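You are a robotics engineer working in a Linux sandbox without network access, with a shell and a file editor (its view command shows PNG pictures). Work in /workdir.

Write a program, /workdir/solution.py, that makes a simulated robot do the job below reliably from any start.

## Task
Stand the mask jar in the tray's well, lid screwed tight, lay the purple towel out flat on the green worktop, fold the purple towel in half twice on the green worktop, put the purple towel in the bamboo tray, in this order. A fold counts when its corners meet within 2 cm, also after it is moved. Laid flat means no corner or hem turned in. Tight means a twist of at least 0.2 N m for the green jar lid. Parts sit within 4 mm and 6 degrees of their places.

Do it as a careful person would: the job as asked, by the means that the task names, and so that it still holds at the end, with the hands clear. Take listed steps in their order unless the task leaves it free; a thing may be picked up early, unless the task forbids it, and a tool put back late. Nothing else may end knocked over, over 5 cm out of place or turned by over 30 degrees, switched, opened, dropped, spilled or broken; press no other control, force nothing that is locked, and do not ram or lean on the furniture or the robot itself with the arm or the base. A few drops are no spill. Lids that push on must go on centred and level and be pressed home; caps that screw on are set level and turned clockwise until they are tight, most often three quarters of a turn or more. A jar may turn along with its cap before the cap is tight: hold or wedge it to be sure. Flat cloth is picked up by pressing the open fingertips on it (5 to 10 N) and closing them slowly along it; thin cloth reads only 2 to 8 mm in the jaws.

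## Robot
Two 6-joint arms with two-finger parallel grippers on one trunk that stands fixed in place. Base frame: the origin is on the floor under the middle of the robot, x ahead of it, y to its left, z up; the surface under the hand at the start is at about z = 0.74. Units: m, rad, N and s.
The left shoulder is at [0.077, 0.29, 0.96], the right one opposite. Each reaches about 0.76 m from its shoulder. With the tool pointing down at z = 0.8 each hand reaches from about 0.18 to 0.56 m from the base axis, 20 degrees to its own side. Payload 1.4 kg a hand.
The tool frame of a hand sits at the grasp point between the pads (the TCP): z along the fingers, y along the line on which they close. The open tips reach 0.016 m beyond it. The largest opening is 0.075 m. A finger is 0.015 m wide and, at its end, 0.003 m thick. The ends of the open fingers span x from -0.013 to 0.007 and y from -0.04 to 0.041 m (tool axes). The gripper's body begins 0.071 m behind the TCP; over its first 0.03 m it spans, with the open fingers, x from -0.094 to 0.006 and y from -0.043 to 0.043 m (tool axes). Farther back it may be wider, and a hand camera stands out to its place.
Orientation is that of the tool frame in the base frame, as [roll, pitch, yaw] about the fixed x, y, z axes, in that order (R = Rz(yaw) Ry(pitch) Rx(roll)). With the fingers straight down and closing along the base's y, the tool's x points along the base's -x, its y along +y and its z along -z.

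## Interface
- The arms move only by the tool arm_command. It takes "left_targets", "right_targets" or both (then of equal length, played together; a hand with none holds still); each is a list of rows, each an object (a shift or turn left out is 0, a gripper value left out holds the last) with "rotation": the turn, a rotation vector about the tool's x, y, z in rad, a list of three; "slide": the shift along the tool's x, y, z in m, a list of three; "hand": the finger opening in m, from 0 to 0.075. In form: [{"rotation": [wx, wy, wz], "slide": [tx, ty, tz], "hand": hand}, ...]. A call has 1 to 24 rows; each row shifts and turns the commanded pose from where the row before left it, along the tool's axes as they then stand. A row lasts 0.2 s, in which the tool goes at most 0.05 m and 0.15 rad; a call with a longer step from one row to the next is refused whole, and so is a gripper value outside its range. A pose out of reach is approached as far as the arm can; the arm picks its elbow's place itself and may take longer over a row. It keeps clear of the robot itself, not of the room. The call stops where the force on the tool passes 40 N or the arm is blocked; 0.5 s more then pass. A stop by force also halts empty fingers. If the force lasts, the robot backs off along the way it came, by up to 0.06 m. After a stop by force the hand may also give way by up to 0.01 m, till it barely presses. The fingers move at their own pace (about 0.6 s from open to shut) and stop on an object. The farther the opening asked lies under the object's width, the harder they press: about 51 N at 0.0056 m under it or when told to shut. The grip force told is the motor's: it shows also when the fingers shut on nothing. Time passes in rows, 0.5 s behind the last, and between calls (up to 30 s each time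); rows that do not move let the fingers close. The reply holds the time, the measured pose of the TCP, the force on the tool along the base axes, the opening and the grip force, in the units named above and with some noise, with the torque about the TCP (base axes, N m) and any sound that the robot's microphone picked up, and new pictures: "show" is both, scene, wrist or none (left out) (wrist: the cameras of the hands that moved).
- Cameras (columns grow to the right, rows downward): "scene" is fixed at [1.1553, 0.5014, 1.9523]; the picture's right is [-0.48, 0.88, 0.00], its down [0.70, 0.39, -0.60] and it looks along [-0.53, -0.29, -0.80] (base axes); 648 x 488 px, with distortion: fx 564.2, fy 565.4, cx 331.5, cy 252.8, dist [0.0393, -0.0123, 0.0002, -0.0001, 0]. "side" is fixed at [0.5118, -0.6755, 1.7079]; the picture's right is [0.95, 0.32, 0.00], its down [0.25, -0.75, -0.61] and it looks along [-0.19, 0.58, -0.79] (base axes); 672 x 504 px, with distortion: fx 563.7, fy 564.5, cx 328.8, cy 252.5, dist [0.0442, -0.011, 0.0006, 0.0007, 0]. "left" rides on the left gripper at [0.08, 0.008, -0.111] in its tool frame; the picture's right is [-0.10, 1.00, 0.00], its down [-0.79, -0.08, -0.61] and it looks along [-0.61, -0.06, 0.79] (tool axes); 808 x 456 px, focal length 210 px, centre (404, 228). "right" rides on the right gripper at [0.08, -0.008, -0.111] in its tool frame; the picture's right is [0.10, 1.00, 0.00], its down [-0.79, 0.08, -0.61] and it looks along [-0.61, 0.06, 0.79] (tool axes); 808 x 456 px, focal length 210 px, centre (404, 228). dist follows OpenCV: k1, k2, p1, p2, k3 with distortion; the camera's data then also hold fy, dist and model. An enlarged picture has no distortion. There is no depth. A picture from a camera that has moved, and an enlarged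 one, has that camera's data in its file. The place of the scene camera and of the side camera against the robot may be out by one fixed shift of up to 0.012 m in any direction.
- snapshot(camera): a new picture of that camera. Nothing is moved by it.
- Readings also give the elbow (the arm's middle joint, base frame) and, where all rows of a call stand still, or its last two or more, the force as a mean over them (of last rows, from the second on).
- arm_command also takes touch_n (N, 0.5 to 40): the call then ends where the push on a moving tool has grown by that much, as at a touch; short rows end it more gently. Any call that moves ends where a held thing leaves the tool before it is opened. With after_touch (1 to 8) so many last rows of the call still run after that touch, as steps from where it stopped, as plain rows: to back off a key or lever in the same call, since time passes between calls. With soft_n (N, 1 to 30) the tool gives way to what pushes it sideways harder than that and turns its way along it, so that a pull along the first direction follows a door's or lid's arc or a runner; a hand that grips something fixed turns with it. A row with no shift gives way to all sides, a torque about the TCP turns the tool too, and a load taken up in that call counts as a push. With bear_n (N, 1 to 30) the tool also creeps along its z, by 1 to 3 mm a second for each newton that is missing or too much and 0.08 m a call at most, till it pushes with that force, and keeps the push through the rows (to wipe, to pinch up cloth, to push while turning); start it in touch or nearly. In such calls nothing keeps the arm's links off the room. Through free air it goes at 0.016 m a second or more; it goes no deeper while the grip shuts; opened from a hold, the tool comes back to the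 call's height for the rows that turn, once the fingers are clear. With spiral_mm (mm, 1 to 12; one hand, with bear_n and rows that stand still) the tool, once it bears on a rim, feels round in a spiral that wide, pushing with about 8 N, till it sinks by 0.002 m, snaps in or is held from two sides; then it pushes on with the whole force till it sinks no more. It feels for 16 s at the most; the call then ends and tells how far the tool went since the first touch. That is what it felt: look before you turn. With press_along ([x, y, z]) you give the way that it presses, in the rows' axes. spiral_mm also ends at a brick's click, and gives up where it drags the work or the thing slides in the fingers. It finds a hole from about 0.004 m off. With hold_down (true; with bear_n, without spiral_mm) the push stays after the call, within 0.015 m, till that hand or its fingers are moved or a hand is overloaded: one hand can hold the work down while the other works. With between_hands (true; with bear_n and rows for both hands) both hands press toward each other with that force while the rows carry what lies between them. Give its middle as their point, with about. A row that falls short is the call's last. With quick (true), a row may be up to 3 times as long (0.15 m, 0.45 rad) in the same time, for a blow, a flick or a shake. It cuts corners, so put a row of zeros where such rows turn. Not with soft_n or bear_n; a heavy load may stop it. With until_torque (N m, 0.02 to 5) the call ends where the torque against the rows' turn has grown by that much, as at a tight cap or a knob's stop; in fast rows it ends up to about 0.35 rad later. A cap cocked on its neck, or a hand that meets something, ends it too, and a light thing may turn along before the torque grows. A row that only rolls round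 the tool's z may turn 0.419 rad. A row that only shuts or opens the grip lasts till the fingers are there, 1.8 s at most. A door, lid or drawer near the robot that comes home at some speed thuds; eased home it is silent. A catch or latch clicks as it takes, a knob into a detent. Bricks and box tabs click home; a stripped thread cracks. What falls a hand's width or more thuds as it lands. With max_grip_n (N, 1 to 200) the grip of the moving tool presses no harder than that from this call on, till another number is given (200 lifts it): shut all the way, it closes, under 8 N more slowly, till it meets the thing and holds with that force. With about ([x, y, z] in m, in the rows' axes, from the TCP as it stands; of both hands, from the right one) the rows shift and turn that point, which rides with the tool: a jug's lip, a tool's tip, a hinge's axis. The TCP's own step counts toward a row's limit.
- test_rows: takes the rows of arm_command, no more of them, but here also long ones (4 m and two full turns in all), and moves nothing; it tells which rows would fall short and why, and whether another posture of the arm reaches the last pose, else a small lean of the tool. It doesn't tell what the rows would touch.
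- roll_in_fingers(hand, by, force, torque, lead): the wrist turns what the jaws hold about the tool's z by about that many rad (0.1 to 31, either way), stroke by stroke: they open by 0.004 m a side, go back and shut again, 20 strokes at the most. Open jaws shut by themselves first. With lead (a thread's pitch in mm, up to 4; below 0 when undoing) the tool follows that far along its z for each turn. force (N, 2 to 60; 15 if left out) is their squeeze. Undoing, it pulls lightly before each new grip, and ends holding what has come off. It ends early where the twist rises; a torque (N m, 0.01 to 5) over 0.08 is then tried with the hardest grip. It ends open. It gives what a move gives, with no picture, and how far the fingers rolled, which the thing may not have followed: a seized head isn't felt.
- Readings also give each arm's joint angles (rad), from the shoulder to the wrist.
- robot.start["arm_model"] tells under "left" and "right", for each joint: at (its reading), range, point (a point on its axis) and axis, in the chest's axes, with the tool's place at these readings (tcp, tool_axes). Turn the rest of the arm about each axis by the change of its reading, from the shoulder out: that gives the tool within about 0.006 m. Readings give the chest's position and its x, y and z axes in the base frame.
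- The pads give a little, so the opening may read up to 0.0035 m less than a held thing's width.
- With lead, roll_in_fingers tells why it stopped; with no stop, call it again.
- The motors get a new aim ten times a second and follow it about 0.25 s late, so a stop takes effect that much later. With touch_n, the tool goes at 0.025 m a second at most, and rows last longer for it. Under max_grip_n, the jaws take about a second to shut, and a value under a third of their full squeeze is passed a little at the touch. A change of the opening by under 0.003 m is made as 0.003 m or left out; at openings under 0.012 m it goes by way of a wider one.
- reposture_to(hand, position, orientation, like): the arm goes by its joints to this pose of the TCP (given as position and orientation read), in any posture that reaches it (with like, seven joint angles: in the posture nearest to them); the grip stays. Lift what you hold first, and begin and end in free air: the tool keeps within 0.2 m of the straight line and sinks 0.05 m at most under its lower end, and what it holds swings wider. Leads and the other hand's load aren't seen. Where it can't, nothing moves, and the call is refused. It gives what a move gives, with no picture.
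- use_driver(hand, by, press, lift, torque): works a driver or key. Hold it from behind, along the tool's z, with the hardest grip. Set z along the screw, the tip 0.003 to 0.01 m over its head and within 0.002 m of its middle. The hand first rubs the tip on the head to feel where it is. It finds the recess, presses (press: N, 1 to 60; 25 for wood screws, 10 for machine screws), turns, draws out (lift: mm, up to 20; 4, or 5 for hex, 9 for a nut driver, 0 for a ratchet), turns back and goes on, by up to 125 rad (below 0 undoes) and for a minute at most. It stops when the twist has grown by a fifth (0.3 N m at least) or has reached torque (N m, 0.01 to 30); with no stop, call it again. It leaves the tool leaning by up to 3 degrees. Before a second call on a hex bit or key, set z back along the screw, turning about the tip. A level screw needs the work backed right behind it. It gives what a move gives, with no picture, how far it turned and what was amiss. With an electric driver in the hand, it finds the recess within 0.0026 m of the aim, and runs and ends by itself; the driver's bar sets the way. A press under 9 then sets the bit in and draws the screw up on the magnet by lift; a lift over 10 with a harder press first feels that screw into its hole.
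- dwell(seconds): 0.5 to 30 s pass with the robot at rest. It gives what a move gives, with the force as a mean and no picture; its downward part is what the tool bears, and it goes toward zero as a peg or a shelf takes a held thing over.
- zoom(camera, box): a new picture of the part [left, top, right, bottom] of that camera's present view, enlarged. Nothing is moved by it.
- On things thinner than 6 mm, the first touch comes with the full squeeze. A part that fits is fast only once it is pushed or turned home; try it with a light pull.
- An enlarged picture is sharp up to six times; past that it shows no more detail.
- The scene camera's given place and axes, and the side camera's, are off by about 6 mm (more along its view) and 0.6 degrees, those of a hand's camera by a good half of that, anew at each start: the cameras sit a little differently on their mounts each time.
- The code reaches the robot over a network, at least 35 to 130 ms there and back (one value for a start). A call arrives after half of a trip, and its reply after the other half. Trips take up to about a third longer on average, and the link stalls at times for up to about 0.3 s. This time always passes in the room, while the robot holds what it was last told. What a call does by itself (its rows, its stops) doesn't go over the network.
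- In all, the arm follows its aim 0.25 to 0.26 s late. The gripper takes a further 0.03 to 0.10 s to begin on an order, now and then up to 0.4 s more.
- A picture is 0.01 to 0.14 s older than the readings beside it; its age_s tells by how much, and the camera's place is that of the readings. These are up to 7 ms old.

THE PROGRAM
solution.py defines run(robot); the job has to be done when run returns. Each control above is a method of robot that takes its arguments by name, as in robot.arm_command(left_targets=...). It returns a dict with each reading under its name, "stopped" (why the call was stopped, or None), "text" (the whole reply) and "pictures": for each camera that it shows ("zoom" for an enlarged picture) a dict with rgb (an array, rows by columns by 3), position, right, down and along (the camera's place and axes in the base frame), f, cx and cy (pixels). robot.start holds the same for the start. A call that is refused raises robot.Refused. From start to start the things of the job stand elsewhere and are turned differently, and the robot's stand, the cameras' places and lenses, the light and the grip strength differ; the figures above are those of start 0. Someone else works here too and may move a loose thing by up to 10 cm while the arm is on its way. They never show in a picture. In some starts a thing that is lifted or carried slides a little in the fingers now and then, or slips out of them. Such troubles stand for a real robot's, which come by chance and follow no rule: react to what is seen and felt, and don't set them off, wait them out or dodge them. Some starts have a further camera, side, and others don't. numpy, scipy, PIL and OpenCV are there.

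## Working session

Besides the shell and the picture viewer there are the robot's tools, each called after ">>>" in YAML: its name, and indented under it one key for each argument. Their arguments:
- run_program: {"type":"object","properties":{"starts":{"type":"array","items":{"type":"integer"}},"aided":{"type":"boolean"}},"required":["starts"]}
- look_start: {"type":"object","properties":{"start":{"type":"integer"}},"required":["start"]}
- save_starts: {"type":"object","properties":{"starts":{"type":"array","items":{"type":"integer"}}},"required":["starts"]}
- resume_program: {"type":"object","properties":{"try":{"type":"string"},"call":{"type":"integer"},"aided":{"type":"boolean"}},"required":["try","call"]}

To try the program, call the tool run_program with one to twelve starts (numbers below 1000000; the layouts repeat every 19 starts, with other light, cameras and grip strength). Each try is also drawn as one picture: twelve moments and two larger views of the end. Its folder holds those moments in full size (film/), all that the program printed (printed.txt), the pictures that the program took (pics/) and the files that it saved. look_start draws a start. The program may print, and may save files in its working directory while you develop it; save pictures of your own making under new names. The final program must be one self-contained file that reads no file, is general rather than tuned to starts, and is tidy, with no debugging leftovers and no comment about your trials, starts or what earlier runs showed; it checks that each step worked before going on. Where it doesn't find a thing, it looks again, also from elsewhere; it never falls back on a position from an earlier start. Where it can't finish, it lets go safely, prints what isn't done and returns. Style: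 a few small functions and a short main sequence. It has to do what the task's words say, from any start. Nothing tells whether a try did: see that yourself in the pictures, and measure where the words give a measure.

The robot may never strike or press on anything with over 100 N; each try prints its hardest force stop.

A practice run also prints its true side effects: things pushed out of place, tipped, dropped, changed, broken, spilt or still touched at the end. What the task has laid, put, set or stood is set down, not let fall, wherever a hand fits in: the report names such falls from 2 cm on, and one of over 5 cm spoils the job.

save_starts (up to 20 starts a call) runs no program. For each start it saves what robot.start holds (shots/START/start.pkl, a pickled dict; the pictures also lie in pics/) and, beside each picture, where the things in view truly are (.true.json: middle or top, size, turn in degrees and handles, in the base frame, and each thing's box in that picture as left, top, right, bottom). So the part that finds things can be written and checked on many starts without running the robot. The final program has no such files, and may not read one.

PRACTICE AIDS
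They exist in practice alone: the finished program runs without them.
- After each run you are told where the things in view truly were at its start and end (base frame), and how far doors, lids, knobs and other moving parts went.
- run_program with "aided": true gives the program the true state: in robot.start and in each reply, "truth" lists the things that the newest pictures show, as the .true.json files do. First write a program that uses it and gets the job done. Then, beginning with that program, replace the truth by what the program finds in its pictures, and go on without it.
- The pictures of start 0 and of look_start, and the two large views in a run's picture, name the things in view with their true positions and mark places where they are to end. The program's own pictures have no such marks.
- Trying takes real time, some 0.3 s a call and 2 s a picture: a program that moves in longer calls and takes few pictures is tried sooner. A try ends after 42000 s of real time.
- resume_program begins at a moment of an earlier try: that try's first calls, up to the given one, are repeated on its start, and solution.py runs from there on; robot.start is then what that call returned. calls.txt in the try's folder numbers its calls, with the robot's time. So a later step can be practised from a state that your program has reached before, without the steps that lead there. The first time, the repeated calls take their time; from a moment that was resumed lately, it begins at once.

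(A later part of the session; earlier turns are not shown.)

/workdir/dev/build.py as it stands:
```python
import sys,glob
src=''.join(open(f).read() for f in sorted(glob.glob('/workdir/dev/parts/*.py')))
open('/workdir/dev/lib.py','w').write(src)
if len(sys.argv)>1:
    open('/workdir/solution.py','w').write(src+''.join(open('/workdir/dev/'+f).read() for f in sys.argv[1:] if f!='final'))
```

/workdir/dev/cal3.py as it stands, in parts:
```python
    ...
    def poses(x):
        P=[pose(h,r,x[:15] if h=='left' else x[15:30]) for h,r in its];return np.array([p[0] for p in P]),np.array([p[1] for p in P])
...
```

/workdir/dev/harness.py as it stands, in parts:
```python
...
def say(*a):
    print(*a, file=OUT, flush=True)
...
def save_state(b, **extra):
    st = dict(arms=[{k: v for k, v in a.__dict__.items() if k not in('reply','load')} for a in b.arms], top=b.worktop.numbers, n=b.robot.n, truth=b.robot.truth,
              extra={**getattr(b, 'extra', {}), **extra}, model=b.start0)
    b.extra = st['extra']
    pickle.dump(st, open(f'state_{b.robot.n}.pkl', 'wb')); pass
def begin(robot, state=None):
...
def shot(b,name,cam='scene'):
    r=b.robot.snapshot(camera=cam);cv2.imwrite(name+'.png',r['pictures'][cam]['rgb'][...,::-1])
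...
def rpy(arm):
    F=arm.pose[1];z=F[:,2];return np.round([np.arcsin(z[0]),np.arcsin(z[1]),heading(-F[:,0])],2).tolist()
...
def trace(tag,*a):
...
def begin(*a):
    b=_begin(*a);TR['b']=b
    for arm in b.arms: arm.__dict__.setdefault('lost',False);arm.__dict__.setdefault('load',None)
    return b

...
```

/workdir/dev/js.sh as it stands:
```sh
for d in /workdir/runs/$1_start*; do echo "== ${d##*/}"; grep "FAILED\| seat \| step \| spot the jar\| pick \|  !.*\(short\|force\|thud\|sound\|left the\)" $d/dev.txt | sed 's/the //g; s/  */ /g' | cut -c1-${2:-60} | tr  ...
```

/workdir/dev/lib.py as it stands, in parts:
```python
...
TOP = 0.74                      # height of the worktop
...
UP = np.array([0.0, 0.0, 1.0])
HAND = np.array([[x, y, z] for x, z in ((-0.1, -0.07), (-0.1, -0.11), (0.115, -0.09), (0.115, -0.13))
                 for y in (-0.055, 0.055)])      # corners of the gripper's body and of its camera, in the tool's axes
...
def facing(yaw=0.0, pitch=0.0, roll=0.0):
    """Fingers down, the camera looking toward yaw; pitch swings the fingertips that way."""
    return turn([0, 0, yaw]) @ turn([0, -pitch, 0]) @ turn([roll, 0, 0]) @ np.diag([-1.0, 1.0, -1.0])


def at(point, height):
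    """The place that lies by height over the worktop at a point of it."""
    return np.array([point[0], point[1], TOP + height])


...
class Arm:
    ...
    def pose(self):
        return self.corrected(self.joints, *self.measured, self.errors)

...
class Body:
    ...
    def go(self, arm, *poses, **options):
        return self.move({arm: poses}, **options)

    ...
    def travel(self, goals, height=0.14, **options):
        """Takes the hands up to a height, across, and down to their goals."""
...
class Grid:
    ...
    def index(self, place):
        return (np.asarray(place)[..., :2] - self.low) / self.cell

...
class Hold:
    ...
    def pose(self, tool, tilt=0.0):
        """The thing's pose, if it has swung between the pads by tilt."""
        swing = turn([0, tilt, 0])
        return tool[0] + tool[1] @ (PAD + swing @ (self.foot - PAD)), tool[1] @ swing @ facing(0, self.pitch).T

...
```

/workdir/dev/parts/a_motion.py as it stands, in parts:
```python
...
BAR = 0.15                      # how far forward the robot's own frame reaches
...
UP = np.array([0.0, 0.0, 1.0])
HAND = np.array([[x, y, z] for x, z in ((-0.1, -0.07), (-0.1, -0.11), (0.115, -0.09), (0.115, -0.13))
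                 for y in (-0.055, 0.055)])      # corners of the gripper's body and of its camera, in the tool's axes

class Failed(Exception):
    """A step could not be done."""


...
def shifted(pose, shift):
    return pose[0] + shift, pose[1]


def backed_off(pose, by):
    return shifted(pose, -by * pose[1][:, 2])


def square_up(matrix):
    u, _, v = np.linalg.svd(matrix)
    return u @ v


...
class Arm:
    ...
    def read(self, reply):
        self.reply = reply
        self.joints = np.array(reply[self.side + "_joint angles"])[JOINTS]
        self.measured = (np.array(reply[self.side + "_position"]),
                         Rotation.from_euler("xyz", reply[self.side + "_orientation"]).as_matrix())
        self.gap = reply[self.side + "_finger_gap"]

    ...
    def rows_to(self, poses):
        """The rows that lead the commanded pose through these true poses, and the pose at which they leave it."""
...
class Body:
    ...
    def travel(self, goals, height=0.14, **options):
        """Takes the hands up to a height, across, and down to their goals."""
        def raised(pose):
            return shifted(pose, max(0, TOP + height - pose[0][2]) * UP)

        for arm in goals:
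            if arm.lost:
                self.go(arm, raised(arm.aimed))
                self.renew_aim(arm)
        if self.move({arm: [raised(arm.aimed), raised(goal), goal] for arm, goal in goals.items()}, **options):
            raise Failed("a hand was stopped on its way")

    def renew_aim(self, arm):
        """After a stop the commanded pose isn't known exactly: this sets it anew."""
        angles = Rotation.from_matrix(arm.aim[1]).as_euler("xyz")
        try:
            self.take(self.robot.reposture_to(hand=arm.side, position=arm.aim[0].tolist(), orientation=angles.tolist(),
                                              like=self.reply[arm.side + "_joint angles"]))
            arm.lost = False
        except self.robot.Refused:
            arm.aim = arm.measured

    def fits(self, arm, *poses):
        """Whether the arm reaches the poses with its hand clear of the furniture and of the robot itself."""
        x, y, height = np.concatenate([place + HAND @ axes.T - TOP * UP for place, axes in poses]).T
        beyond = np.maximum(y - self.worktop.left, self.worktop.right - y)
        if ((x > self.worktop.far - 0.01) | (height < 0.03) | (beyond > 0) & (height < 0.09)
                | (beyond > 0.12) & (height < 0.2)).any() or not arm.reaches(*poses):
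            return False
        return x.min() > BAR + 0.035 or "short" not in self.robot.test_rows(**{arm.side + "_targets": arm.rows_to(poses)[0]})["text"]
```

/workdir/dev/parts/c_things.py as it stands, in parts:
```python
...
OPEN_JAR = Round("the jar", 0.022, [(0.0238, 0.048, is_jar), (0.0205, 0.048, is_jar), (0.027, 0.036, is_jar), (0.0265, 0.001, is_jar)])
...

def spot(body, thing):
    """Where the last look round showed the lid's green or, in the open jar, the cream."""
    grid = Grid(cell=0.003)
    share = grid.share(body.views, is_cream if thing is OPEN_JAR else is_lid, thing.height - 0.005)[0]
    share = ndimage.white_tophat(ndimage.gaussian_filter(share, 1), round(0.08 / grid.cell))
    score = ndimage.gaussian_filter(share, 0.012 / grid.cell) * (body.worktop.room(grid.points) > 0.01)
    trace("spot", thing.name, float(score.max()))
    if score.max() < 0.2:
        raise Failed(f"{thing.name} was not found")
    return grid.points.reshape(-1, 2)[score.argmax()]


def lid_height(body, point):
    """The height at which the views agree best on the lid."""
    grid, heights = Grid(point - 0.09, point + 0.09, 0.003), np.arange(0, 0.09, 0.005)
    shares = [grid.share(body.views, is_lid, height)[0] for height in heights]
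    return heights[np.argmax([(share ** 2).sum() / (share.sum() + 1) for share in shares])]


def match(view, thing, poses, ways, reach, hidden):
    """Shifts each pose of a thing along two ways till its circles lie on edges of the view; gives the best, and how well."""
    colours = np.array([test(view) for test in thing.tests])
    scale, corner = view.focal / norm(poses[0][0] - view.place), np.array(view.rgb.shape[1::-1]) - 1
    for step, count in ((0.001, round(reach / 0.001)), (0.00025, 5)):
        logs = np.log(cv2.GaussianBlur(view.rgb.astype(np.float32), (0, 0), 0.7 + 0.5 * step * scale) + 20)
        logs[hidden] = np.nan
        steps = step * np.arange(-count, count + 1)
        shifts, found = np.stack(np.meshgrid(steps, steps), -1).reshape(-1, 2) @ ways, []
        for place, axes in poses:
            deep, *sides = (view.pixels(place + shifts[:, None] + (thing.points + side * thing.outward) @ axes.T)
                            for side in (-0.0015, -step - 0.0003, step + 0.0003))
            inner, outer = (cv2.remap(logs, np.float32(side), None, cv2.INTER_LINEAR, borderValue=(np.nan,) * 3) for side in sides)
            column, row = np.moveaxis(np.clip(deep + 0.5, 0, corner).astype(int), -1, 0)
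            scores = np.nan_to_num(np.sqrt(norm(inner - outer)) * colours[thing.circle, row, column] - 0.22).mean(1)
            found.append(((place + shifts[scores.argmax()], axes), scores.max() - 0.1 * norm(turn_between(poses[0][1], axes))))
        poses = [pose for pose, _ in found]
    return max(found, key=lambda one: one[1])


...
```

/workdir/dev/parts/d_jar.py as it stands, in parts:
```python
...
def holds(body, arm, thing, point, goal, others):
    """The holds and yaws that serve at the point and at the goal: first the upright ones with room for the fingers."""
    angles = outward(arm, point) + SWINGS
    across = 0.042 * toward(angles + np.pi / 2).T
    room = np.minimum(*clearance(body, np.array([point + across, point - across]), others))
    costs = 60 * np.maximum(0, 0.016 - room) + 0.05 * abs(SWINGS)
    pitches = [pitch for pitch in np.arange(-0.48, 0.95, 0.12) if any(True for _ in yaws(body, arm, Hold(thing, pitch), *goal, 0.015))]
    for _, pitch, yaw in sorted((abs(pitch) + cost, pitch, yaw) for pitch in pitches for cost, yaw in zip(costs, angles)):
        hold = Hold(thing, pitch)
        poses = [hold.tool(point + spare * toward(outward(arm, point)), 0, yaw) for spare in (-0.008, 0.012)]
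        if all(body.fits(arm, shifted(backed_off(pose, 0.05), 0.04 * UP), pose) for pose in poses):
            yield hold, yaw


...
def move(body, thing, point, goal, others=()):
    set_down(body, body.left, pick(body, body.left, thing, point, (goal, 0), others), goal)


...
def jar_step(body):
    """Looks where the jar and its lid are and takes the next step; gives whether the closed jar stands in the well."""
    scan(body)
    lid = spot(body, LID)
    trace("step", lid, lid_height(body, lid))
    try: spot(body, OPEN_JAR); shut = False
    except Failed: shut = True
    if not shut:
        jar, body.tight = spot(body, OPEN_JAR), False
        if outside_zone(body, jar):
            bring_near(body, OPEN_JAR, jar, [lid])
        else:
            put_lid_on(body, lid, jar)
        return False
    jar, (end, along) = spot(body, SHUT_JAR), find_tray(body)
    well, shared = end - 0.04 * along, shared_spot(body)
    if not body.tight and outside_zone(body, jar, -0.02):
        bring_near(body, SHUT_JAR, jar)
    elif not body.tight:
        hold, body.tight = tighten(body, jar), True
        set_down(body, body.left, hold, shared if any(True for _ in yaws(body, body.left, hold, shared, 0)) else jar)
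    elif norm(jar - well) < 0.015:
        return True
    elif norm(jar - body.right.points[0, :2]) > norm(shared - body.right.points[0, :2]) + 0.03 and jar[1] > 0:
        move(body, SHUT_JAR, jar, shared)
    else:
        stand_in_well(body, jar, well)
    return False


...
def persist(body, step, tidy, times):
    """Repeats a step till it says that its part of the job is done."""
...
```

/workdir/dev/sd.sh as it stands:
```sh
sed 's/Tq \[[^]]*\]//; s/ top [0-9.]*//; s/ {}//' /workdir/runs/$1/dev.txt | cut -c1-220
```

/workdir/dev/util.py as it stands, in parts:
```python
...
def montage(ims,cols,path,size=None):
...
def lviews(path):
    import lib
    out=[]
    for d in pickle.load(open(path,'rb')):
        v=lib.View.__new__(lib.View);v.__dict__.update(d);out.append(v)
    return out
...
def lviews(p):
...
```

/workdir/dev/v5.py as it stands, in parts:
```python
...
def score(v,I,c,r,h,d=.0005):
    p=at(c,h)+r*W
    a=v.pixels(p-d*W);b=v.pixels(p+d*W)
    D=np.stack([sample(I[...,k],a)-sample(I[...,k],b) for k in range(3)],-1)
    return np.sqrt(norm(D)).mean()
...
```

```bash
cd /workdir/dev && sh js.sh 055
```

```text
== 055_start29
12 step [359. 292.] 0.005|12 spot jar 0.58|12 spot jar 0.58|12 pick lid 0 -0.02675|30 seat jar 0.0006567 [ 1.2 -1.7]|53 step [470. 310.] 0.05|53 spot jar 0.13|56 pick closed jar 0 -0.16|99 step [305. -80.] 0.045|99 spot jar 0.15|101 pick closed jar 0.36 0.83|119 seat well 0.00131 [0. 1.2]|125 step [ 626. -347.] 0.05|125 spot jar 0.14|
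== 055_start30
12 step [263. 157.] 0.01|12 spot jar 0.60|12 spot jar 0.60|12 pick jar 0.12 0.46|33 step [263. 157.] 0.01|33 spot jar 0.59|33 spot jar 0.59|35 pick lid 0 -0.61|54 seat jar -0.001777 [ 2.6 -1.3]|77 step [470. 304.] 0.05|77 spot jar 0.10|80 pick closed jar 0.12 -0.17|129 step [278. 4.] 0.045|129 spot jar 0.13|131 pick closed jar 0 0.90|149 seat well 0.0003991 [0.6 0.8]|155 step [ 500. -506.] 0.055|155 spot jar 0.12|
== 055_start31
12 step [188. 379.] 0.085|12 spot jar 0.59|12 spot jar 0.59|12 pick jar 0 0.13|33 step [185. 379.] 0.085|33 spot jar 0.61|33 spot jar 0.61|69 pick lid -0.12 0.11|72 FAILED lid isn't where it was seen|78 step [188. 379.] 0.085|78 spot jar 0.59|78 spot jar 0.59|114 pick lid -0.12 0.10|117 FAILED lid isn't where it was seen|123 step [185. 379.] 0.085|123 spot jar 0.59|123 spot jar 0.59|159 pick lid -0.12 0.11|162 FAILED lid isn't where it was seen|168 step [185. 379.] 0.085|168 spot jar 0.59|168 spot jar 0.59|204 pick lid -0.12 0.11|207 FAILED lid isn't where it was seen|213 step [185. 379.] 0.085|213 spot jar 0.60|213 spot jar 0.60|249 pick lid -0.12 0.11|252 FAILED lid isn't where it was seen|258 step [185. 379.] 0.085|258 spot jar 0.60|258 spot jar 0.60|294 pick lid -0.12 0.11|297 FAILED lid isn't where it was seen|303 step [188. 379.] 0.085|303 spot jar 0.61|303 spot jar 0.61|339 pick lid -0.12 0.10|342 FAILED lid isn't where it was seen|348 step [185. 379.] 0.085|348 spot jar 0.59|348 spot jar 0.59|384 pick lid -0.12 0.11|387 FAILED lid isn't where it was seen|393 step [185. 379.] 0.085|393 spot jar 0.59|393 spot jar 0.59|429 pick lid -0.12 0.11|432 FAILED lid isn't where it was seen|438 step [185. 379.] 0.085|438 spot jar 0.59|438 spot jar 0.59|474 pick lid -0.12 0.11|477 FAILED lid isn't where it was seen|483 step [188. 379.] 0.085|483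 spot jar 0.61|483 spot jar 0.61|519 pick lid -0.12 0.10|522 FAILED lid isn't where it was seen|
== 055_start37
12 step [581. 409.] 0.01|12 spot jar 0.51|12 spot jar 0.51|12 pick jar 0 0.06351|33 step [578. 406.] 0.01|33 spot jar 0.50|33 spot jar 0.50|33 pick lid 0.24 0.20|51 seat jar -0.003084 [ 0.1 -1. ]|74 step [476. 379.] 0.05|74 spot jar 0.09663|77 pick closed jar 0 -0.004773|126 step [284. -26.] 0.045|126 spot jar 0.09826|128 pick closed jar 0 0.96|146 seat well 5.381e-05 [ 0.8 -0.6]|152 step [ 494. -377.] 0.045|152 spot jar 0.11|
== 055_start39
12 step [425. 346.] 0.005|12 spot jar 0.57|12 spot jar 0.57|12 pick jar 0.48 0.13|33 step [425. 349.] 0.005|33 spot jar 0.61|33 spot jar 0.61|33 pick lid 0 0.13|51 seat jar 0.0006375 [1.1 0. ]|74 step [479. 328.] 0.045|74 spot jar 0.15|77 pick closed jar 0 -0.10|120 step [350. 40.] 0.045|120 spot jar 0.15|121 pick closed jar 0.36 0.82|139 seat well 0.003891 [9. 2.]|145 step [ 680. -278.] 0.05|145 spot jar 0.15|
== 055_start42
12 step [662. 280.] 0.005|12 spot jar 0.63|12 spot jar 0.63|17 FAILED no way was found to take lid|20 step [662. 280.] 0.005|20 spot jar 0.62|20 spot jar 0.62|25 FAILED no way was found to take lid|28 step [662. 280.] 0.005|28 spot jar 0.62|28 spot jar 0.62|33 FAILED no way was found to take lid|36 step [662. 280.] 0.005|36 spot jar 0.63|36 spot jar 0.63|41 FAILED no way was found to take lid|44 step [662. 280.] 0.005|44 spot jar 0.62|44 spot jar 0.62|49 FAILED no way was found to take lid|52 step [662. 280.] 0.005|52 spot jar 0.62|52 spot jar 0.62|57 FAILED no way was found to take lid|60 step [662. 280.] 0.005|60 spot jar 0.62|60 spot jar 0.62|65 FAILED no way was found to take lid|68 step [662. 280.] 0.005|68 spot jar 0.62|68 spot jar 0.62|73 FAILED no way was found to take lid|76 step [662. 280.] 0.005|76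 spot jar 0.62|76 spot jar 0.62|81 FAILED no way was found to take lid|84 step [662. 280.] 0.005|84 spot jar 0.62|84 spot jar 0.62|89 FAILED no way was found to take lid|92 step [662. 280.] 0.005|92 spot jar 0.62|92 spot jar 0.62|97 FAILED no way was found to take lid|100 step [662. 280.] 0.005|100 spot jar 0.62|100 spot jar 0.62|105 FAILED no way was found to take lid|
== 055_start43
12 step [401. 391.] 0.005|12 spot jar 0.62|12 spot jar 0.62|12 pick lid 0 -0.0388|30 seat jar 0.0004347 [ 0.9 -0.9]|53 step [383. 223.] 0.045|53 spot jar 0.10|56 pick closed jar 0 -0.23|102 step [278. 19.] 0.045|102 spot jar 0.0996|104 pick closed jar 0 0.92|122 seat well 0.001285 [0.1 0.2]|128 step [ 506. -452.] 0.055|128 spot jar 0.11|
== 055_start45
12 step [518. 298.] 0.005|12 spot jar 0.63|12 spot jar 0.63|18 pick lid 0 0.60|36 seat jar -0.0003633 [ 0.3 -0.4]|64 step [314. 313.] 0.05|64 spot jar 0.12|68 pick closed jar 0 -0.23|113 step [296. 37.] 0.045|113 spot jar 0.13|115 pick closed jar 0.24 0.92|133 seat well 0.001705 [-0.2 -0.3]|139 step [ 608. -437.] 0.055|139 spot jar 0.13|
```

```bash
cd /workdir/dev && cat > exp50.py <<'E'
def run(robot):
    b=begin(robot,'/workdir/runs/055_start42/state_12.pkl');arm=b.left
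    for pitch,p in((.9,[.6,.37]),(1.2,[.62,.37]),(-.9,None)):
        F=facing(.1,pitch) if p else facing(-1.2,pitch);p=p or [.42,.39]
        b.travel({arm:(at(p,.09),F)},hand=0.,rest=2)
        for h in np.arange(.06,0,-.01):
            b.go(arm,(at(p,h),F),step=.005,rest=2);say(pitch,round(h,3),(arm.pose[0]-TOP*UP)*1e3,rpy(arm),b.reply['left_wrist_force'],b.reply['left_wrist_torque'],'corner %.3f'%((arm.pose[0]+HAND@arm.pose[1].T)[:,2].min()-TOP))
        shot(b,f'p{pitch}')
E
python3 build.py harness.py exp50.py; python3 - <<'E'
import sys;sys.path.insert(0,'/workdir/dev')
from util import *
import lib
vs=[v for v in lviews('/workdir/runs/055_start31/views_33.pkl') if v.arm.side=='left']
ims=[v.rgb[::-1,::-1] for v in vs]+[cv2.imread('/workdir/runs/055_start31/m4.png')[...,::-1]]
montage(ims,2,'/workdir/pics/m.png',size=(606,342))
E
```

```text
(no output)
```

>>> resume_program:
  try: "055_start42"
  call: 12

```text
start 42: the program ran to its end; ended at 75 s after 26 calls; force stops 1, the hardest at 40 N; side effects: none; picture: runs/056_start42/film.png
truly, at the start (base frame, m): mask jar middle [0.332, 0.252, 0.764], turned -62.0 degrees; green jar lid middle [0.66, 0.279, 0.747], turned 65.0 degrees; purple towel middle [0.562, 0.068, 0.763], its own corners [[0.467, 0.021, 0.743], [0.619, -0.05, 0.743], [0.712, 0.092, 0.749], [0.469, 0.046, 0.769]], 28% lying open; green worktop top [0.535, -0.012, 0.74], turned -90.0 degrees; tray top [0.401, -0.348, 0.745], turned -90.0 degrees; compact lid middle [0.405, 0.57, 0.814], turned to -0.0 degrees (shut 0.0, open 115.0); blush compact middle [0.405, 0.57, 0.805], turned -90.0 degrees; tester wipe middle [0.504, 0.517, 0.804], its own corners [[0.473, 0.55, 0.803], [0.475, 0.49, 0.803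], [0.535, 0.484, 0.803], [0.533, 0.544, 0.803]], 100% lying open; stray mascara middle [0.495, 0.63, 0.86], turned 0.0 degrees; tester brush middle [0.438, 0.687, 0.808], turned 86.0 degrees; bamboo tray middle [0.437, -0.348, 0.753], turned -90.0 degrees; tester brush middle [0.438, 0.727, 0.808], turned 86.0 degrees; glass cloth middle [0.638, 0.588, 0.803], its own corners [[0.559, 0.66, 0.804], [0.567, 0.512, 0.803], [0.714, 0.517, 0.803], [0.706, 0.665, 0.803]], 100% lying open
truly, at the end (base frame, m): mask jar middle [0.332, 0.252, 0.764], turned -62.0 degrees; green jar lid middle [0.66, 0.279, 0.747], turned 65.0 degrees; purple towel middle [0.562, 0.068, 0.763], its own corners [[0.467, 0.021, 0.743], [0.619, -0.05, 0.743], [0.712, 0.092, 0.749], [0.469, 0.046, 0.769]], 28% lying open; green worktop top [0.535, -0.012, 0.74], turned -90.0 degrees; tray top [0.401, -0.348, 0.745], turned -90.0 degrees; tester wipe middle [0.504, 0.517, 0.804], its own corners [[0.473, 0.55, 0.803], [0.475, 0.49, 0.803], [0.535, 0.484, 0.803], [0.533, 0.544, 0.803]], 100% lying open; blush compact middle [0.405, 0.57, 0.805], turned -90.0 degrees; compact lid middle [0.405, 0.57, 0.814], turned to -0.0 degrees (shut 0.0, open 115.0); stray mascara middle [0.495, 0.63, 0.86], turned 0.0 degrees; glass cloth middle [0.638, 0.588, 0.803], its own corners [[0.559, 0.66, 0.804], [0.567, 0.512, 0.803], [0.714, 0.517, 0.803], [0.706, 0.665, 0.803]], 100% lying open; bamboo tray middle [0.437, -0.348, 0.753], turned -90.0 degrees; tester brush middle [0.438, 0.687, 0.808], turned 86.0 degrees; pink scent flask middle [0.375, -0.633, 0.774], turned -85.0 degrees; tester brush middle [0.438, 0.727, 0.808], turned 86.0 degrees; purple scent flask middle [0.391, -0.703, 0.774], turned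 -87.0 degrees; atomiser pump middle [0.525, -0.653, 0.782], turned -90.0 degrees
truly, parts that move: compact lid turns from 0 (shut) to 115 (open) degrees: -0 at the start, -0 to -0 on the way, -0 at the end
```

```bash
cd /workdir/dev && sh sd.sh 056_start42
```

```text
0.9 0.06 [600.4 370.8  63.1] [0.9, 0.08, 0.11] [-0.5, 0.3, -0.1] [0.01, 0.03, -0.07] corner 0.028
0.9 0.05 [600.4 370.4  52.9] [0.9, 0.08, 0.11] [0.7, 0.6, 2.2] [-0.01, 0.06, -0.06] corner 0.018
0.9 0.04 [600.8 370.9  44.6] [0.9, 0.08, 0.11] [0.6, 0.5, 0.3] [-0.01, 0.02, 0.01] corner 0.010
0.9 0.03 [599.5 370.7  32.5] [0.89, 0.08, 0.11] [-1.7, -0.3, 0.6] [0.02, 0.04, -0.02] corner -0.002
0.9 0.02 [599.6 370.9  23.5] [0.89, 0.08, 0.11] [-1.2, -0.4, 1.8] [0.02, 0.04, 0.0] corner -0.011
0.9 0.01 [600.1 370.4  16.1] [0.9, 0.08, 0.11] [-2.7, 0.2, 1.8] [0.0, 0.06, -0.05] corner -0.019
1.2 0.06 [618.1 371.1  60.7] [1.18, 0.1, 0.1] [-1.2, -0.3, 1.2] [-0.02, 0.02, -0.01] corner -0.013
1.2 0.05 [618.6 371.1  50.7] [1.18, 0.1, 0.1] [-2.1, -0.1, 0.5] [0.0, 0.06, 0.02] corner -0.023
1.2 0.04 [619.  370.8  49.2] [1.18, 0.1, 0.1] [-6.6, 0.0, 8.7] [-0.12, 1.38, -0.09] corner -0.025
1.2 0.03 [619.  371.3  48.3] [1.18, 0.1, 0.1] [-12.0, -0.6, 17.8] [-0.32, 3.17, -0.07] corner -0.026
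1.2 0.02 [619.5 371.5  46.7] [1.18, 0.1, 0.1] [-15.9, -1.0, 25.6] [-0.51, 4.76, -0.07] corner -0.027
  ! 27 arm_command ['stopped in row 3 (left hand): the force on the tool passed its limit at 40 N (the readings are from after the stop); the commanded pose is now the measured one']
1.2 0.01 [619.5 373.4  46.8] [1.16, 0.1, 0.1] [-3.1, -1.1, 3.9] [0.0, 0.26, 0.12] corner -0.025
-0.9 0.06 [418.9 389.1  60.8] [-0.29, 0.81, -1.2] [-0.3, -1.0, 0.2] [0.0, 0.03, 0.02] corner 0.027
-0.9 0.05 [418.5 389.2  51. ] [-0.29, 0.81, -1.2] [-1.7, 0.8, 0.5] [0.01, 0.02, 0.01] corner 0.017
-0.9 0.04 [418.6 389.5  40.8] [-0.29, 0.81, -1.2] [-2.2, 1.0, 0.5] [-0.02, 0.0, 0.01] corner 0.006
-0.9 0.03 [419.5 390.1  40.5] [-0.3, 0.81, -1.22] [-2.5, -1.4, 3.9] [-0.36, -0.11, -0.15] corner 0.005
-0.9 0.02 [420.  390.8  40.1] [-0.3, 0.82, -1.22] [-2.7, -0.8, 10.2] [-0.87, -0.31, -0.13] corner 0.004
-0.9 0.01 [422.  391.1  41.3] [-0.29, 0.83, -1.24] [-4.9, -0.6, 12.5] [-1.1, -0.54, -0.32] corner 0.003
```

View /workdir/pics/m.png

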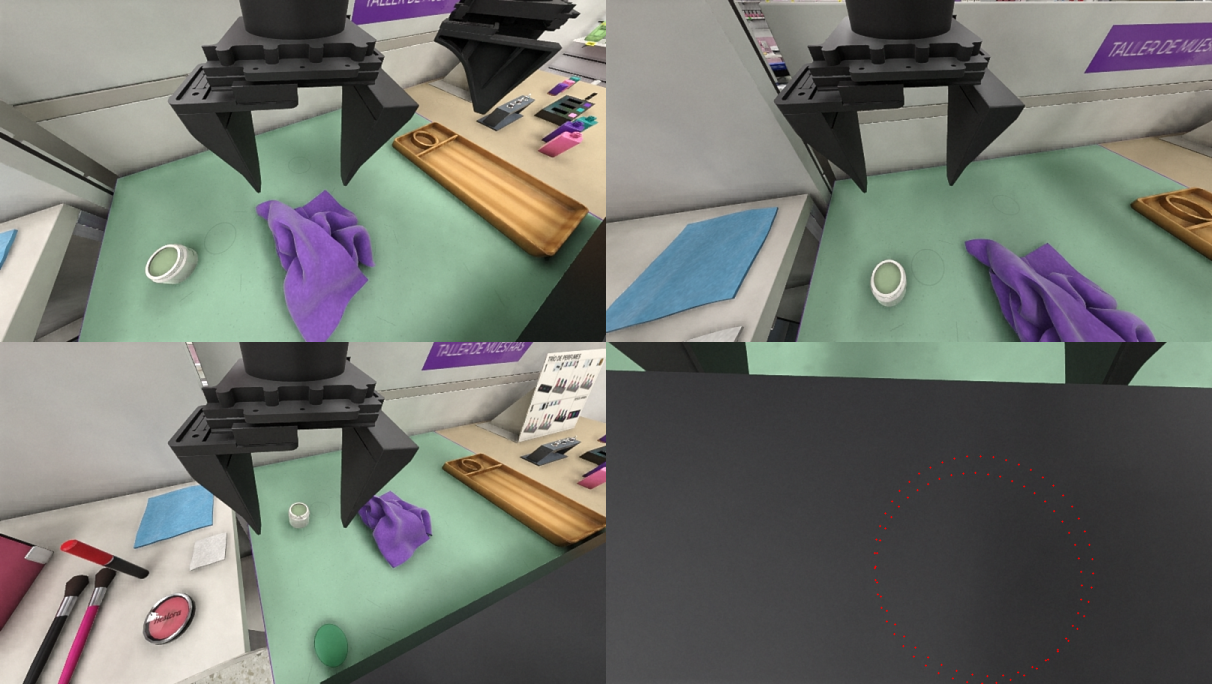

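```bash
cd /workdir/dev && python3 - <<'E'
s=open('parts/a_motion.py').read()
old=s[s.index("HAND = np.array("):s.index("class Failed")]
s=s.replace(old,'''CAMERA = np.array([0.08, 0.0, -0.111])      # in the tool's axes, like the corners of the gripper's body and of the camera
HAND = np.array([[x, side * y, z] for x, y, z in ((-0.096, 0.05, -0.07), (-0.096, 0.05, -0.11), (0.1, 0.03, -0.098), (0.1, 0.03, -0.13))
                 for side in (-1, 1)])


''')
s=s.replace('''def square_up(''','''def raised(pose, height):
    return shifted(pose, max(0, TOP + height - pose[0][2]) * UP)


def in_front(pose):
    """The pose, moved out to where the hand can turn clear of the robot's frame."""
    return shifted(pose, [max(0, BAR + 0.12 - pose[0][0]), 0, 0])


def square_up(''')
old=s[s.index("        def raised(pose):"):s.index("    def renew_aim")]
s=s.replace(old,'''        for arm in goals:
            if arm.lost:
                self.go(arm, raised(arm.aimed, height))
                self.renew_aim(arm)
        ends = {arm: (raised(arm.aimed, height), raised(goal, height), goal) for arm, goal in goals.items()}
        if self.move({arm: [up, in_front(up), in_front(over), over, goal] for arm, (up, over, goal) in ends.items()}, **options):
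            raise Failed("a hand was stopped on its way")

''')
s=s.replace("(height < 0.03)","(height < 0.012)")
s=s.replace('''        return x.min() > BAR + 0.035 or "short" not in self.robot.test_rows(**{arm.side + "_targets": arm.rows_to(poses)[0]})["text"]
''','''        if x.min() > BAR + 0.03:
            return True
        rows = arm.rows_to([in_front(poses[0]), *poses])[0]
        return "short" not in self.robot.test_rows(**{arm.side + "_targets": rows})["text"]
''')
open('parts/a_motion.py','w').write(s)
s=open('parts/d_jar.py').read()
s=s.replace('''        if all(body.fits(arm, shifted(backed_off(pose, 0.05), 0.04 * UP), pose) for pose in poses):
''','''        in_sight = poses[0][0][0] + poses[0][1][0] @ (CAMERA - 0.03 * UP) > BAR
        if in_sight and all(body.fits(arm, shifted(backed_off(pose, 0.05), 0.04 * UP), pose) for pose in poses):
''')
s=s.replace('''    try: spot(body, OPEN_JAR); shut = False
    except Failed: shut = True
    if not shut:
        jar, body.tight = spot(body, OPEN_JAR), False
''','''    if (jar := spot(body, OPEN_JAR, needed=False)) is not None:
        body.tight = False
''')
s=s.replace('''trace("step", lid, lid_height(body, lid))''','trace("step", lid)')
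open('parts/d_jar.py','w').write(s)
s=open('parts/c_things.py').read()
s=s.replace("def spot(body, thing):","def spot(body, thing, needed=True):")
s=s.replace('''    trace("spot", thing.name, float(score.max()))
    if score.max() < 0.2:
        raise Failed(f"{thing.name} was not found")
    return grid.points.reshape(-1, 2)[score.argmax()]
''','''    if score.max() > (0.3 if thing is OPEN_JAR else 0.2):
        return grid.points.reshape(-1, 2)[score.argmax()]
    if needed:
        raise Failed(f"{thing.name} was not found")
    return None
''')
s=s.replace(s[s.index("def lid_height"):s.index("def match(")],"")
open('parts/c_things.py','w').write(s)
E
cat > exp46.py <<'E'
def run(robot):
    t=time.time();b=begin(robot);b.tight=False
    try: persist(b,jar_step,put_back,7)
    except Failed as e: print(e)
    save_state(b);say('wall',time.time()-t)
E
sed -i 's/ spot the jar\\|//' js.sh; python3 build.py harness.py exp46.py
```

```text
(no output)
```

>>> run_program:
  starts: [31,42,40,41,44]
  aided: true

```text
start 31: the program ran to its end; ended at 63 s after 68 calls; force stops 0; side effects: fa lid is still touched; picture: runs/057_start31/film.png
truly, at the start (base frame, m): mask jar middle [0.484, 0.354, 0.764], turned 58.0 degrees; green jar lid middle [0.19, 0.397, 0.747], turned -4.0 degrees; purple towel middle [0.372, 0.141, 0.764], its own corners [[0.296, 0.06, 0.743], [0.467, 0.053, 0.743], [0.499, 0.21, 0.747], [0.288, 0.091, 0.762]], 26% lying open; green worktop top [0.435, 0.038, 0.74], turned -90.0 degrees; tray top [0.301, -0.298, 0.745], turned -90.0 degrees; compact lid middle [0.305, 0.62, 0.814], turned to -0.0 degrees (shut 0.0, open 115.0); blush compact middle [0.305, 0.62, 0.805], turned -90.0 degrees; tester wipe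 middle [0.404, 0.567, 0.804], its own corners [[0.373, 0.6, 0.803], [0.375, 0.54, 0.803], [0.435, 0.534, 0.803], [0.433, 0.594, 0.803]], 100% lying open; stray mascara middle [0.395, 0.68, 0.86], turned 0.0 degrees; tester brush middle [0.338, 0.737, 0.808], turned 86.0 degrees; bamboo tray middle [0.337, -0.298, 0.753], turned -90.0 degrees; tester brush middle [0.338, 0.777, 0.808], turned 86.0 degrees; glass cloth middle [0.538, 0.638, 0.803], its own corners [[0.459, 0.71, 0.804], [0.467, 0.562, 0.803], [0.614, 0.567, 0.803], [0.606, 0.715, 0.803]], 100% lying open
truly, at the end (base frame, m): mask jar middle [0.42, 0.368, 0.764], turned 57.0 degrees; green jar lid middle [0.189, 0.396, 0.786], turned -4.0 degrees; purple towel middle [0.372, 0.141, 0.764], its own corners [[0.296, 0.06, 0.743], [0.467, 0.053, 0.743], [0.499, 0.21, 0.747], [0.288, 0.091, 0.762]], 26% lying open; green worktop top [0.435, 0.038, 0.74], turned -90.0 degrees; tray top [0.301, -0.298, 0.745], turned -90.0 degrees; blush compact middle [0.305, 0.62, 0.805], turned -90.0 degrees; compact lid middle [0.305, 0.62, 0.814], turned to -0.0 degrees (shut 0.0, open 115.0); bamboo tray middle [0.337, -0.298, 0.753], turned -90.0 degrees; tester wipe middle [0.404, 0.567, 0.804], its own corners [[0.373, 0.6, 0.803], [0.375, 0.54, 0.803], [0.435, 0.534, 0.803], [0.433, 0.594, 0.803]], 100% lying open; pink scent flask middle [0.275, -0.583, 0.774], turned -85.0 degrees; atomiser pump middle [0.425, -0.603, 0.782], turned -90.0 degrees; purple scent flask middle [0.291, -0.653, 0.774], turned -87.0 degrees; atomiser pump middle [0.425, -0.653, 0.782], turned -90.0 degrees; pump holder middle [0.425, -0.653, 0.769], turned -90.0 degrees; stray mascara middle [0.395, 0.68, 0.86], turned 0.0 degrees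; atomiser pump middle [0.425, -0.703, 0.782], turned -90.0 degrees
truly, parts that move: compact lid turns from 0 (shut) to 115 (open) degrees: -0 at the start, -0 to -0 on the way, -0 at the end
Trying again: the jar isn't where it was seen
Trying again: a hand was stopped on its way
no way was found to set the lid down

start 42: the program ran to its end; ended at 219 s after 157 calls; force stops 0; side effects: none; picture: runs/057_start42/film.png
truly, at the start (base frame, m): mask jar middle [0.332, 0.252, 0.764], turned -62.0 degrees; green jar lid middle [0.66, 0.279, 0.747], turned 65.0 degrees; purple towel middle [0.562, 0.068, 0.763], its own corners [[0.467, 0.021, 0.743], [0.619, -0.05, 0.743], [0.712, 0.092, 0.749], [0.469, 0.046, 0.769]], 28% lying open; green worktop top [0.535, -0.012, 0.74], turned -90.0 degrees; tray top [0.401, -0.348, 0.745], turned -90.0 degrees; compact lid middle [0.405, 0.57, 0.814], turned to -0.0 degrees (shut 0.0, open 115.0); blush compact middle [0.405, 0.57, 0.805], turned -90.0 degrees; tester wipe middle [0.504, 0.517, 0.804], its own corners [[0.473, 0.55, 0.803], [0.475, 0.49, 0.803], [0.535, 0.484, 0.803], [0.533, 0.544, 0.803]], 100% lying open; stray mascara middle [0.495, 0.63, 0.86], turned 0.0 degrees; tester brush middle [0.438, 0.687, 0.808], turned 86.0 degrees; bamboo tray middle [0.437, -0.348, 0.753], turned -90.0 degrees; tester brush middle [0.438, 0.727, 0.808], turned 86.0 degrees; glass cloth middle [0.638, 0.588, 0.803], its own corners [[0.559, 0.66, 0.804], [0.567, 0.512, 0.803], [0.714, 0.517, 0.803], [0.706, 0.665, 0.803]], 100% lying open
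truly, at the end (base frame, m): mask jar middle [0.571, -0.348, 0.769], turned 88.0 degrees; green jar lid middle [0.571, -0.348, 0.792], turned 73.0 degrees; purple towel middle [0.562, 0.068, 0.763], its own corners [[0.467, 0.021, 0.743], [0.619, -0.05, 0.743], [0.712, 0.092, 0.749], [0.469, 0.046, 0.769]], 28% lying open; green worktop top [0.535, -0.012, 0.74], turned -90.0 degrees; tray top [0.402, -0.348, 0.745], turned -90.0 degrees; compact lid middle [0.405, 0.57, 0.814], turned to -0.0 degrees (shut 0.0, open 115.0); blush compact middle [0.405, 0.57, 0.805], turned -90.0 degrees; bamboo tray middle [0.438, -0.348, 0.753], turned -90.0 degrees; tester wipe middle [0.504, 0.517, 0.804], its own corners [[0.473, 0.55, 0.803], [0.475, 0.49, 0.803], [0.535, 0.484, 0.803], [0.533, 0.544, 0.803]], 100% lying open; pink scent flask middle [0.375, -0.633, 0.774], turned -85.0 degrees; stray mascara middle [0.495, 0.63, 0.86], turned 0.0 degrees; tester brush middle [0.438, 0.687, 0.808], turned 86.0 degrees; purple scent flask middle [0.391, -0.703, 0.774], turned -87.0 degrees; atomiser pump middle [0.525, -0.653, 0.782], turned -90.0 degrees; tester brush middle [0.438, 0.727, 0.808], turned 86.0 degrees; atomiser pump middle [0.525, -0.703, 0.782], turned -90.0 degrees
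truly, parts that move: compact lid turns from 0 (shut) to 115 (open) degrees: -0 at the start, -0 to -0 on the way, -0 at the end

start 40: the program ran to its end; ended at 236 s after 154 calls; force stops 0; side effects: none; picture: runs/057_start40/film.png
truly, at the start (base frame, m): mask jar middle [0.554, 0.383, 0.764], turned -53.0 degrees; green jar lid middle [0.461, 0.219, 0.747], turned -75.0 degrees; purple towel middle [0.354, 0.099, 0.764], its own corners [[0.278, 0.022, 0.743], [0.45, 0.011, 0.743], [0.445, 0.189, 0.754], [0.276, 0.038, 0.772]], 27% lying open; green worktop top [0.435, -0.012, 0.74], turned -90.0 degrees; tray top [0.301, -0.348, 0.745], turned -90.0 degrees; compact lid middle [0.305, 0.57, 0.814], turned to -0.0 degrees (shut 0.0, open 115.0); blush compact middle [0.305, 0.57, 0.805], turned -90.0 degrees; tester wipe middle [0.404, 0.517, 0.804], its own corners [[0.373, 0.55, 0.803], [0.375, 0.49, 0.803], [0.435, 0.484, 0.803], [0.433, 0.544, 0.803]], 100% lying open; stray mascara middle [0.395, 0.63, 0.86], turned 0.0 degrees; tester brush middle [0.338, 0.687, 0.808], turned 86.0 degrees; bamboo tray middle [0.337, -0.348, 0.753], turned -90.0 degrees; tester brush middle [0.338, 0.727, 0.808], turned 86.0 degrees; glass cloth middle [0.538, 0.588, 0.803], its own corners [[0.459, 0.66, 0.804], [0.467, 0.512, 0.803], [0.614, 0.517, 0.803], [0.606, 0.665, 0.803]], 100% lying open
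truly, at the end (base frame, m): mask jar middle [0.47, -0.348, 0.769], turned 28.0 degrees; green jar lid middle [0.47, -0.348, 0.792], turned -108.0 degrees; purple towel middle [0.354, 0.099, 0.764], its own corners [[0.278, 0.022, 0.743], [0.45, 0.011, 0.743], [0.445, 0.189, 0.754], [0.276, 0.038, 0.772]], 27% lying open; green worktop top [0.435, -0.012, 0.74], turned -90.0 degrees; tray top [0.301, -0.348, 0.745], turned -90.0 degrees; compact lid middle [0.305, 0.57, 0.814], turned to -0.0 degrees (shut 0.0, open 115.0); blush compact middle [0.305, 0.57, 0.805], turned -90.0 degrees; tester wipe middle [0.404, 0.517, 0.804], its own corners [[0.373, 0.55, 0.803], [0.375, 0.49, 0.803], [0.435, 0.484, 0.803], [0.433, 0.544, 0.803]], 100% lying open; bamboo tray middle [0.337, -0.348, 0.753], turned -90.0 degrees; stray mascara middle [0.395, 0.63, 0.86], turned 0.0 degrees; pink scent flask middle [0.275, -0.633, 0.774], turned -85.0 degrees; tester brush middle [0.338, 0.687, 0.808], turned 86.0 degrees; atomiser pump middle [0.425, -0.653, 0.782], turned -90.0 degrees; glass cloth middle [0.538, 0.588, 0.803], its own corners [[0.459, 0.66, 0.804], [0.467, 0.512, 0.803], [0.614, 0.517, 0.803], [0.606, 0.665, 0.803]], 100% lying open; purple scent flask middle [0.291, -0.703, 0.774], turned -87.0 degrees; tester brush middle [0.338, 0.727, 0.808], turned 86.0 degrees
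truly, parts that move: compact lid turns from 0 (shut) to 115 (open) degrees: -0 at the start, -0 to -0 on the way, -0 at the end

start 41: the program ran to its end; ended at 236 s after 151 calls; force stops 0; side effects: none; picture: runs/057_start41/film.png
truly, at the start (base frame, m): mask jar middle [0.559, 0.282, 0.764], turned 117.0 degrees; green jar lid middle [0.297, 0.427, 0.747], turned 39.0 degrees; purple towel middle [0.525, 0.118, 0.764], its own corners [[0.438, 0.046, 0.743], [0.606, 0.015, 0.743], [0.593, 0.191, 0.762], [0.436, 0.079, 0.773]], 26% lying open; green worktop top [0.535, 0.038, 0.74], turned -90.0 degrees; tray top [0.401, -0.298, 0.745], turned -90.0 degrees; compact lid middle [0.405, 0.62, 0.814], turned to -0.0 degrees (shut 0.0, open 115.0); blush compact middle [0.405, 0.62, 0.805], turned -90.0 degrees; tester wipe middle [0.504, 0.567, 0.804], its own corners [[0.473, 0.6, 0.803], [0.475, 0.54, 0.803], [0.535, 0.534, 0.803], [0.533, 0.594, 0.803]], 100% lying open; stray mascara middle [0.495, 0.68, 0.86], turned 0.0 degrees; bamboo tray middle [0.437, -0.298, 0.753], turned -90.0 degrees; tester brush middle [0.438, 0.737, 0.808], turned 86.0 degrees; tester brush middle [0.438, 0.777, 0.808], turned 86.0 degrees
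truly, at the end (base frame, m): mask jar middle [0.57, -0.297, 0.769], turned 3.0 degrees; green jar lid middle [0.57, -0.297, 0.791], turned 50.0 degrees; purple towel middle [0.525, 0.118, 0.764], its own corners [[0.438, 0.046, 0.743], [0.606, 0.015, 0.743], [0.593, 0.191, 0.762], [0.436, 0.079, 0.773]], 26% lying open; green worktop top [0.535, 0.038, 0.74], turned -90.0 degrees; tray top [0.401, -0.297, 0.745], turned -90.0 degrees; pink scent flask middle [0.375, -0.583, 0.774], turned -85.0 degrees; compact lid middle [0.405, 0.62, 0.814], turned to -0.0 degrees (shut 0.0, open 115.0); blush compact middle [0.405, 0.62, 0.805], turned -90.0 degrees; bamboo tray middle [0.438, -0.297, 0.753], turned -90.0 degrees; tester wipe middle [0.504, 0.567, 0.804], its own corners [[0.473, 0.6, 0.803], [0.475, 0.54, 0.803], [0.535, 0.534, 0.803], [0.533, 0.594, 0.803]], 100% lying open; purple scent flask middle [0.391, -0.653, 0.774], turned -87.0 degrees; atomiser pump middle [0.525, -0.603, 0.782], turned -90.0 degrees; stray mascara middle [0.495, 0.68, 0.86], turned 0.0 degrees; teal scent flask middle [0.383, -0.722, 0.774], turned -97.0 degrees; atomiser pump middle [0.525, -0.653, 0.782], turned -90.0 degrees; pump holder middle [0.525, -0.653, 0.769], turned -90.0 degrees
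truly, parts that move: compact lid turns from 0 (shut) to 115 (open) degrees: -0 at the start, -0 to -0 on the way, -0 at the end
Trying again: the jar isn't where it was seen

start 44: the program ran to its end; ended at 198 s after 125 calls; force stops 0; side effects: none; picture: runs/057_start44/film.png
truly, at the start (base frame, m): mask jar middle [0.444, 0.321, 0.764], turned 47.0 degrees; green jar lid middle [0.365, 0.188, 0.747], turned 69.0 degrees; purple towel middle [0.416, 0.055, 0.765], its own corners [[0.322, 0.017, 0.743], [0.462, -0.07, 0.743], [0.534, 0.103, 0.743], [0.313, 0.085, 0.762]], 26% lying open; green worktop top [0.435, -0.012, 0.74], turned -90.0 degrees; tray top [0.301, -0.348, 0.745], turned -90.0 degrees; bamboo tray middle [0.337, -0.348, 0.753], turned -90.0 degrees; tester wipe middle [0.404, 0.517, 0.804], its own corners [[0.373, 0.55, 0.803], [0.375, 0.49, 0.803], [0.435, 0.484, 0.803], [0.433, 0.544, 0.803]], 100% lying open
truly, at the end (base frame, m): mask jar middle [0.469, -0.348, 0.769], turned -53.0 degrees; green jar lid middle [0.469, -0.348, 0.79], turned 104.0 degrees; purple towel middle [0.416, 0.056, 0.764], its own corners [[0.322, 0.017, 0.743], [0.462, -0.07, 0.743], [0.534, 0.103, 0.743], [0.315, 0.098, 0.754]], 26% lying open; green worktop top [0.435, -0.012, 0.74], turned -90.0 degrees; tray top [0.301, -0.348, 0.745], turned -90.0 degrees; compact lid middle [0.305, 0.57, 0.814], turned to -0.0 degrees (shut 0.0, open 115.0); tester wipe middle [0.404, 0.517, 0.804], its own corners [[0.373, 0.55, 0.803], [0.375, 0.49, 0.803], [0.435, 0.484, 0.803], [0.433, 0.544, 0.803]], 100% lying open; blush compact middle [0.305, 0.57, 0.805], turned -90.0 degrees; bamboo tray middle [0.337, -0.348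, 0.753], turned -90.0 degrees; stray mascara middle [0.395, 0.63, 0.86], turned 0.0 degrees; pink scent flask middle [0.275, -0.633, 0.774], turned -85.0 degrees; tester brush middle [0.338, 0.687, 0.808], turned 86.0 degrees; atomiser pump middle [0.425, -0.653, 0.782], turned -90.0 degrees; glass cloth middle [0.538, 0.588, 0.803], its own corners [[0.459, 0.66, 0.804], [0.467, 0.512, 0.803], [0.614, 0.517, 0.803], [0.606, 0.665, 0.803]], 100% lying open; purple scent flask middle [0.291, -0.703, 0.774], turned -87.0 degrees; tester brush middle [0.338, 0.727, 0.808], turned 86.0 degrees
truly, parts that move: compact lid turns from 0 (shut) to 115 (open) degrees: -0 at the start, -0 to -0 on the way, -0 at the end
```

```bash
cd /workdir/dev && sh js.sh 057
```

```text
== 057_start31
12 step [182. 379.]|12 pick jar 0 0.12|15 FAILED jar isn't where it was seen|21 step [185. 379.]|57 pick lid -0.36 0.26| ! 68 arm_command ["left hand out of reach, approached as fa|68 FAILED a hand was stopped on its way|
== 057_start40
12 step [464. 229.]|12 pick jar 0.24 0.17|33 step [464. 226.]|33 pick lid 0 0.57|51 seat jar 0.005863 [1.4 0.8]|55 seat jar 0.004985 [ 1.3 -2.1]|59 seat jar 0.00627 [0.1 2.5]|63 seat jar 0.002077 [-0.2 -0.7]|86 step [473. 430.]|86 pick closed jar 0 0.15|130 step [ 284. -104.]|130 pick closed jar 0 0.83|148 seat well 0.001905 [-0.4 -0.7]|154 step [ 497. -458.]|
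== 057_start41
12 step [305. 427.]|12 pick jar 0.24 -0.02752|15 FAILED jar isn't where it was seen|21 step [305. 427.]|21 pick jar 0.48 0.03218|42 step [308. 427.]|42 pick lid 0 0.02263|60 seat jar 0.0001419 [0.3 0.2]|83 step [476. 394.]|83 pick closed jar 0 0.04815|126 step [305. -35.]|127 pick closed jar 0.36 0.89|145 seat well 0.002654 [2.2 0. ]|151 step [ 623. -290.]|
== 057_start42
12 step [662. 280.]|14 pick lid 0.60 -0.03321|37 seat jar 0.003564 [ 1. -0.2]|41 seat jar 0.003837 [ 3.1 -4.3]|45 seat jar 0.003664 [3.2 2.1]|49 seat jar 0.003206 [ 0.1 -2.5]|53 seat jar 0.00314 [4.1 0.7]|57 seat jar 0.00258 [-1.1 0.9]|89 step [362. 301.]|89 pick closed jar 0 -0.20|132 step [293. 37.]|133 pick closed jar 0.24 0.92|151 seat well 0.002613 [1.1 1.1]|157 step [ 611. -341.]|
== 057_start44
12 step [359. 193.]|12 pick lid 0 -0.64|31 seat jar -0.002613 [ 1.6 -0. ]|54 step [464. 376.]|54 pick closed jar 0 0.03391|101 step [278. -83.]|101 pick closed jar 0 0.88|119 seat well 0.0003974 [0.1 1.2]|125 step [ 491. -440.]|
```

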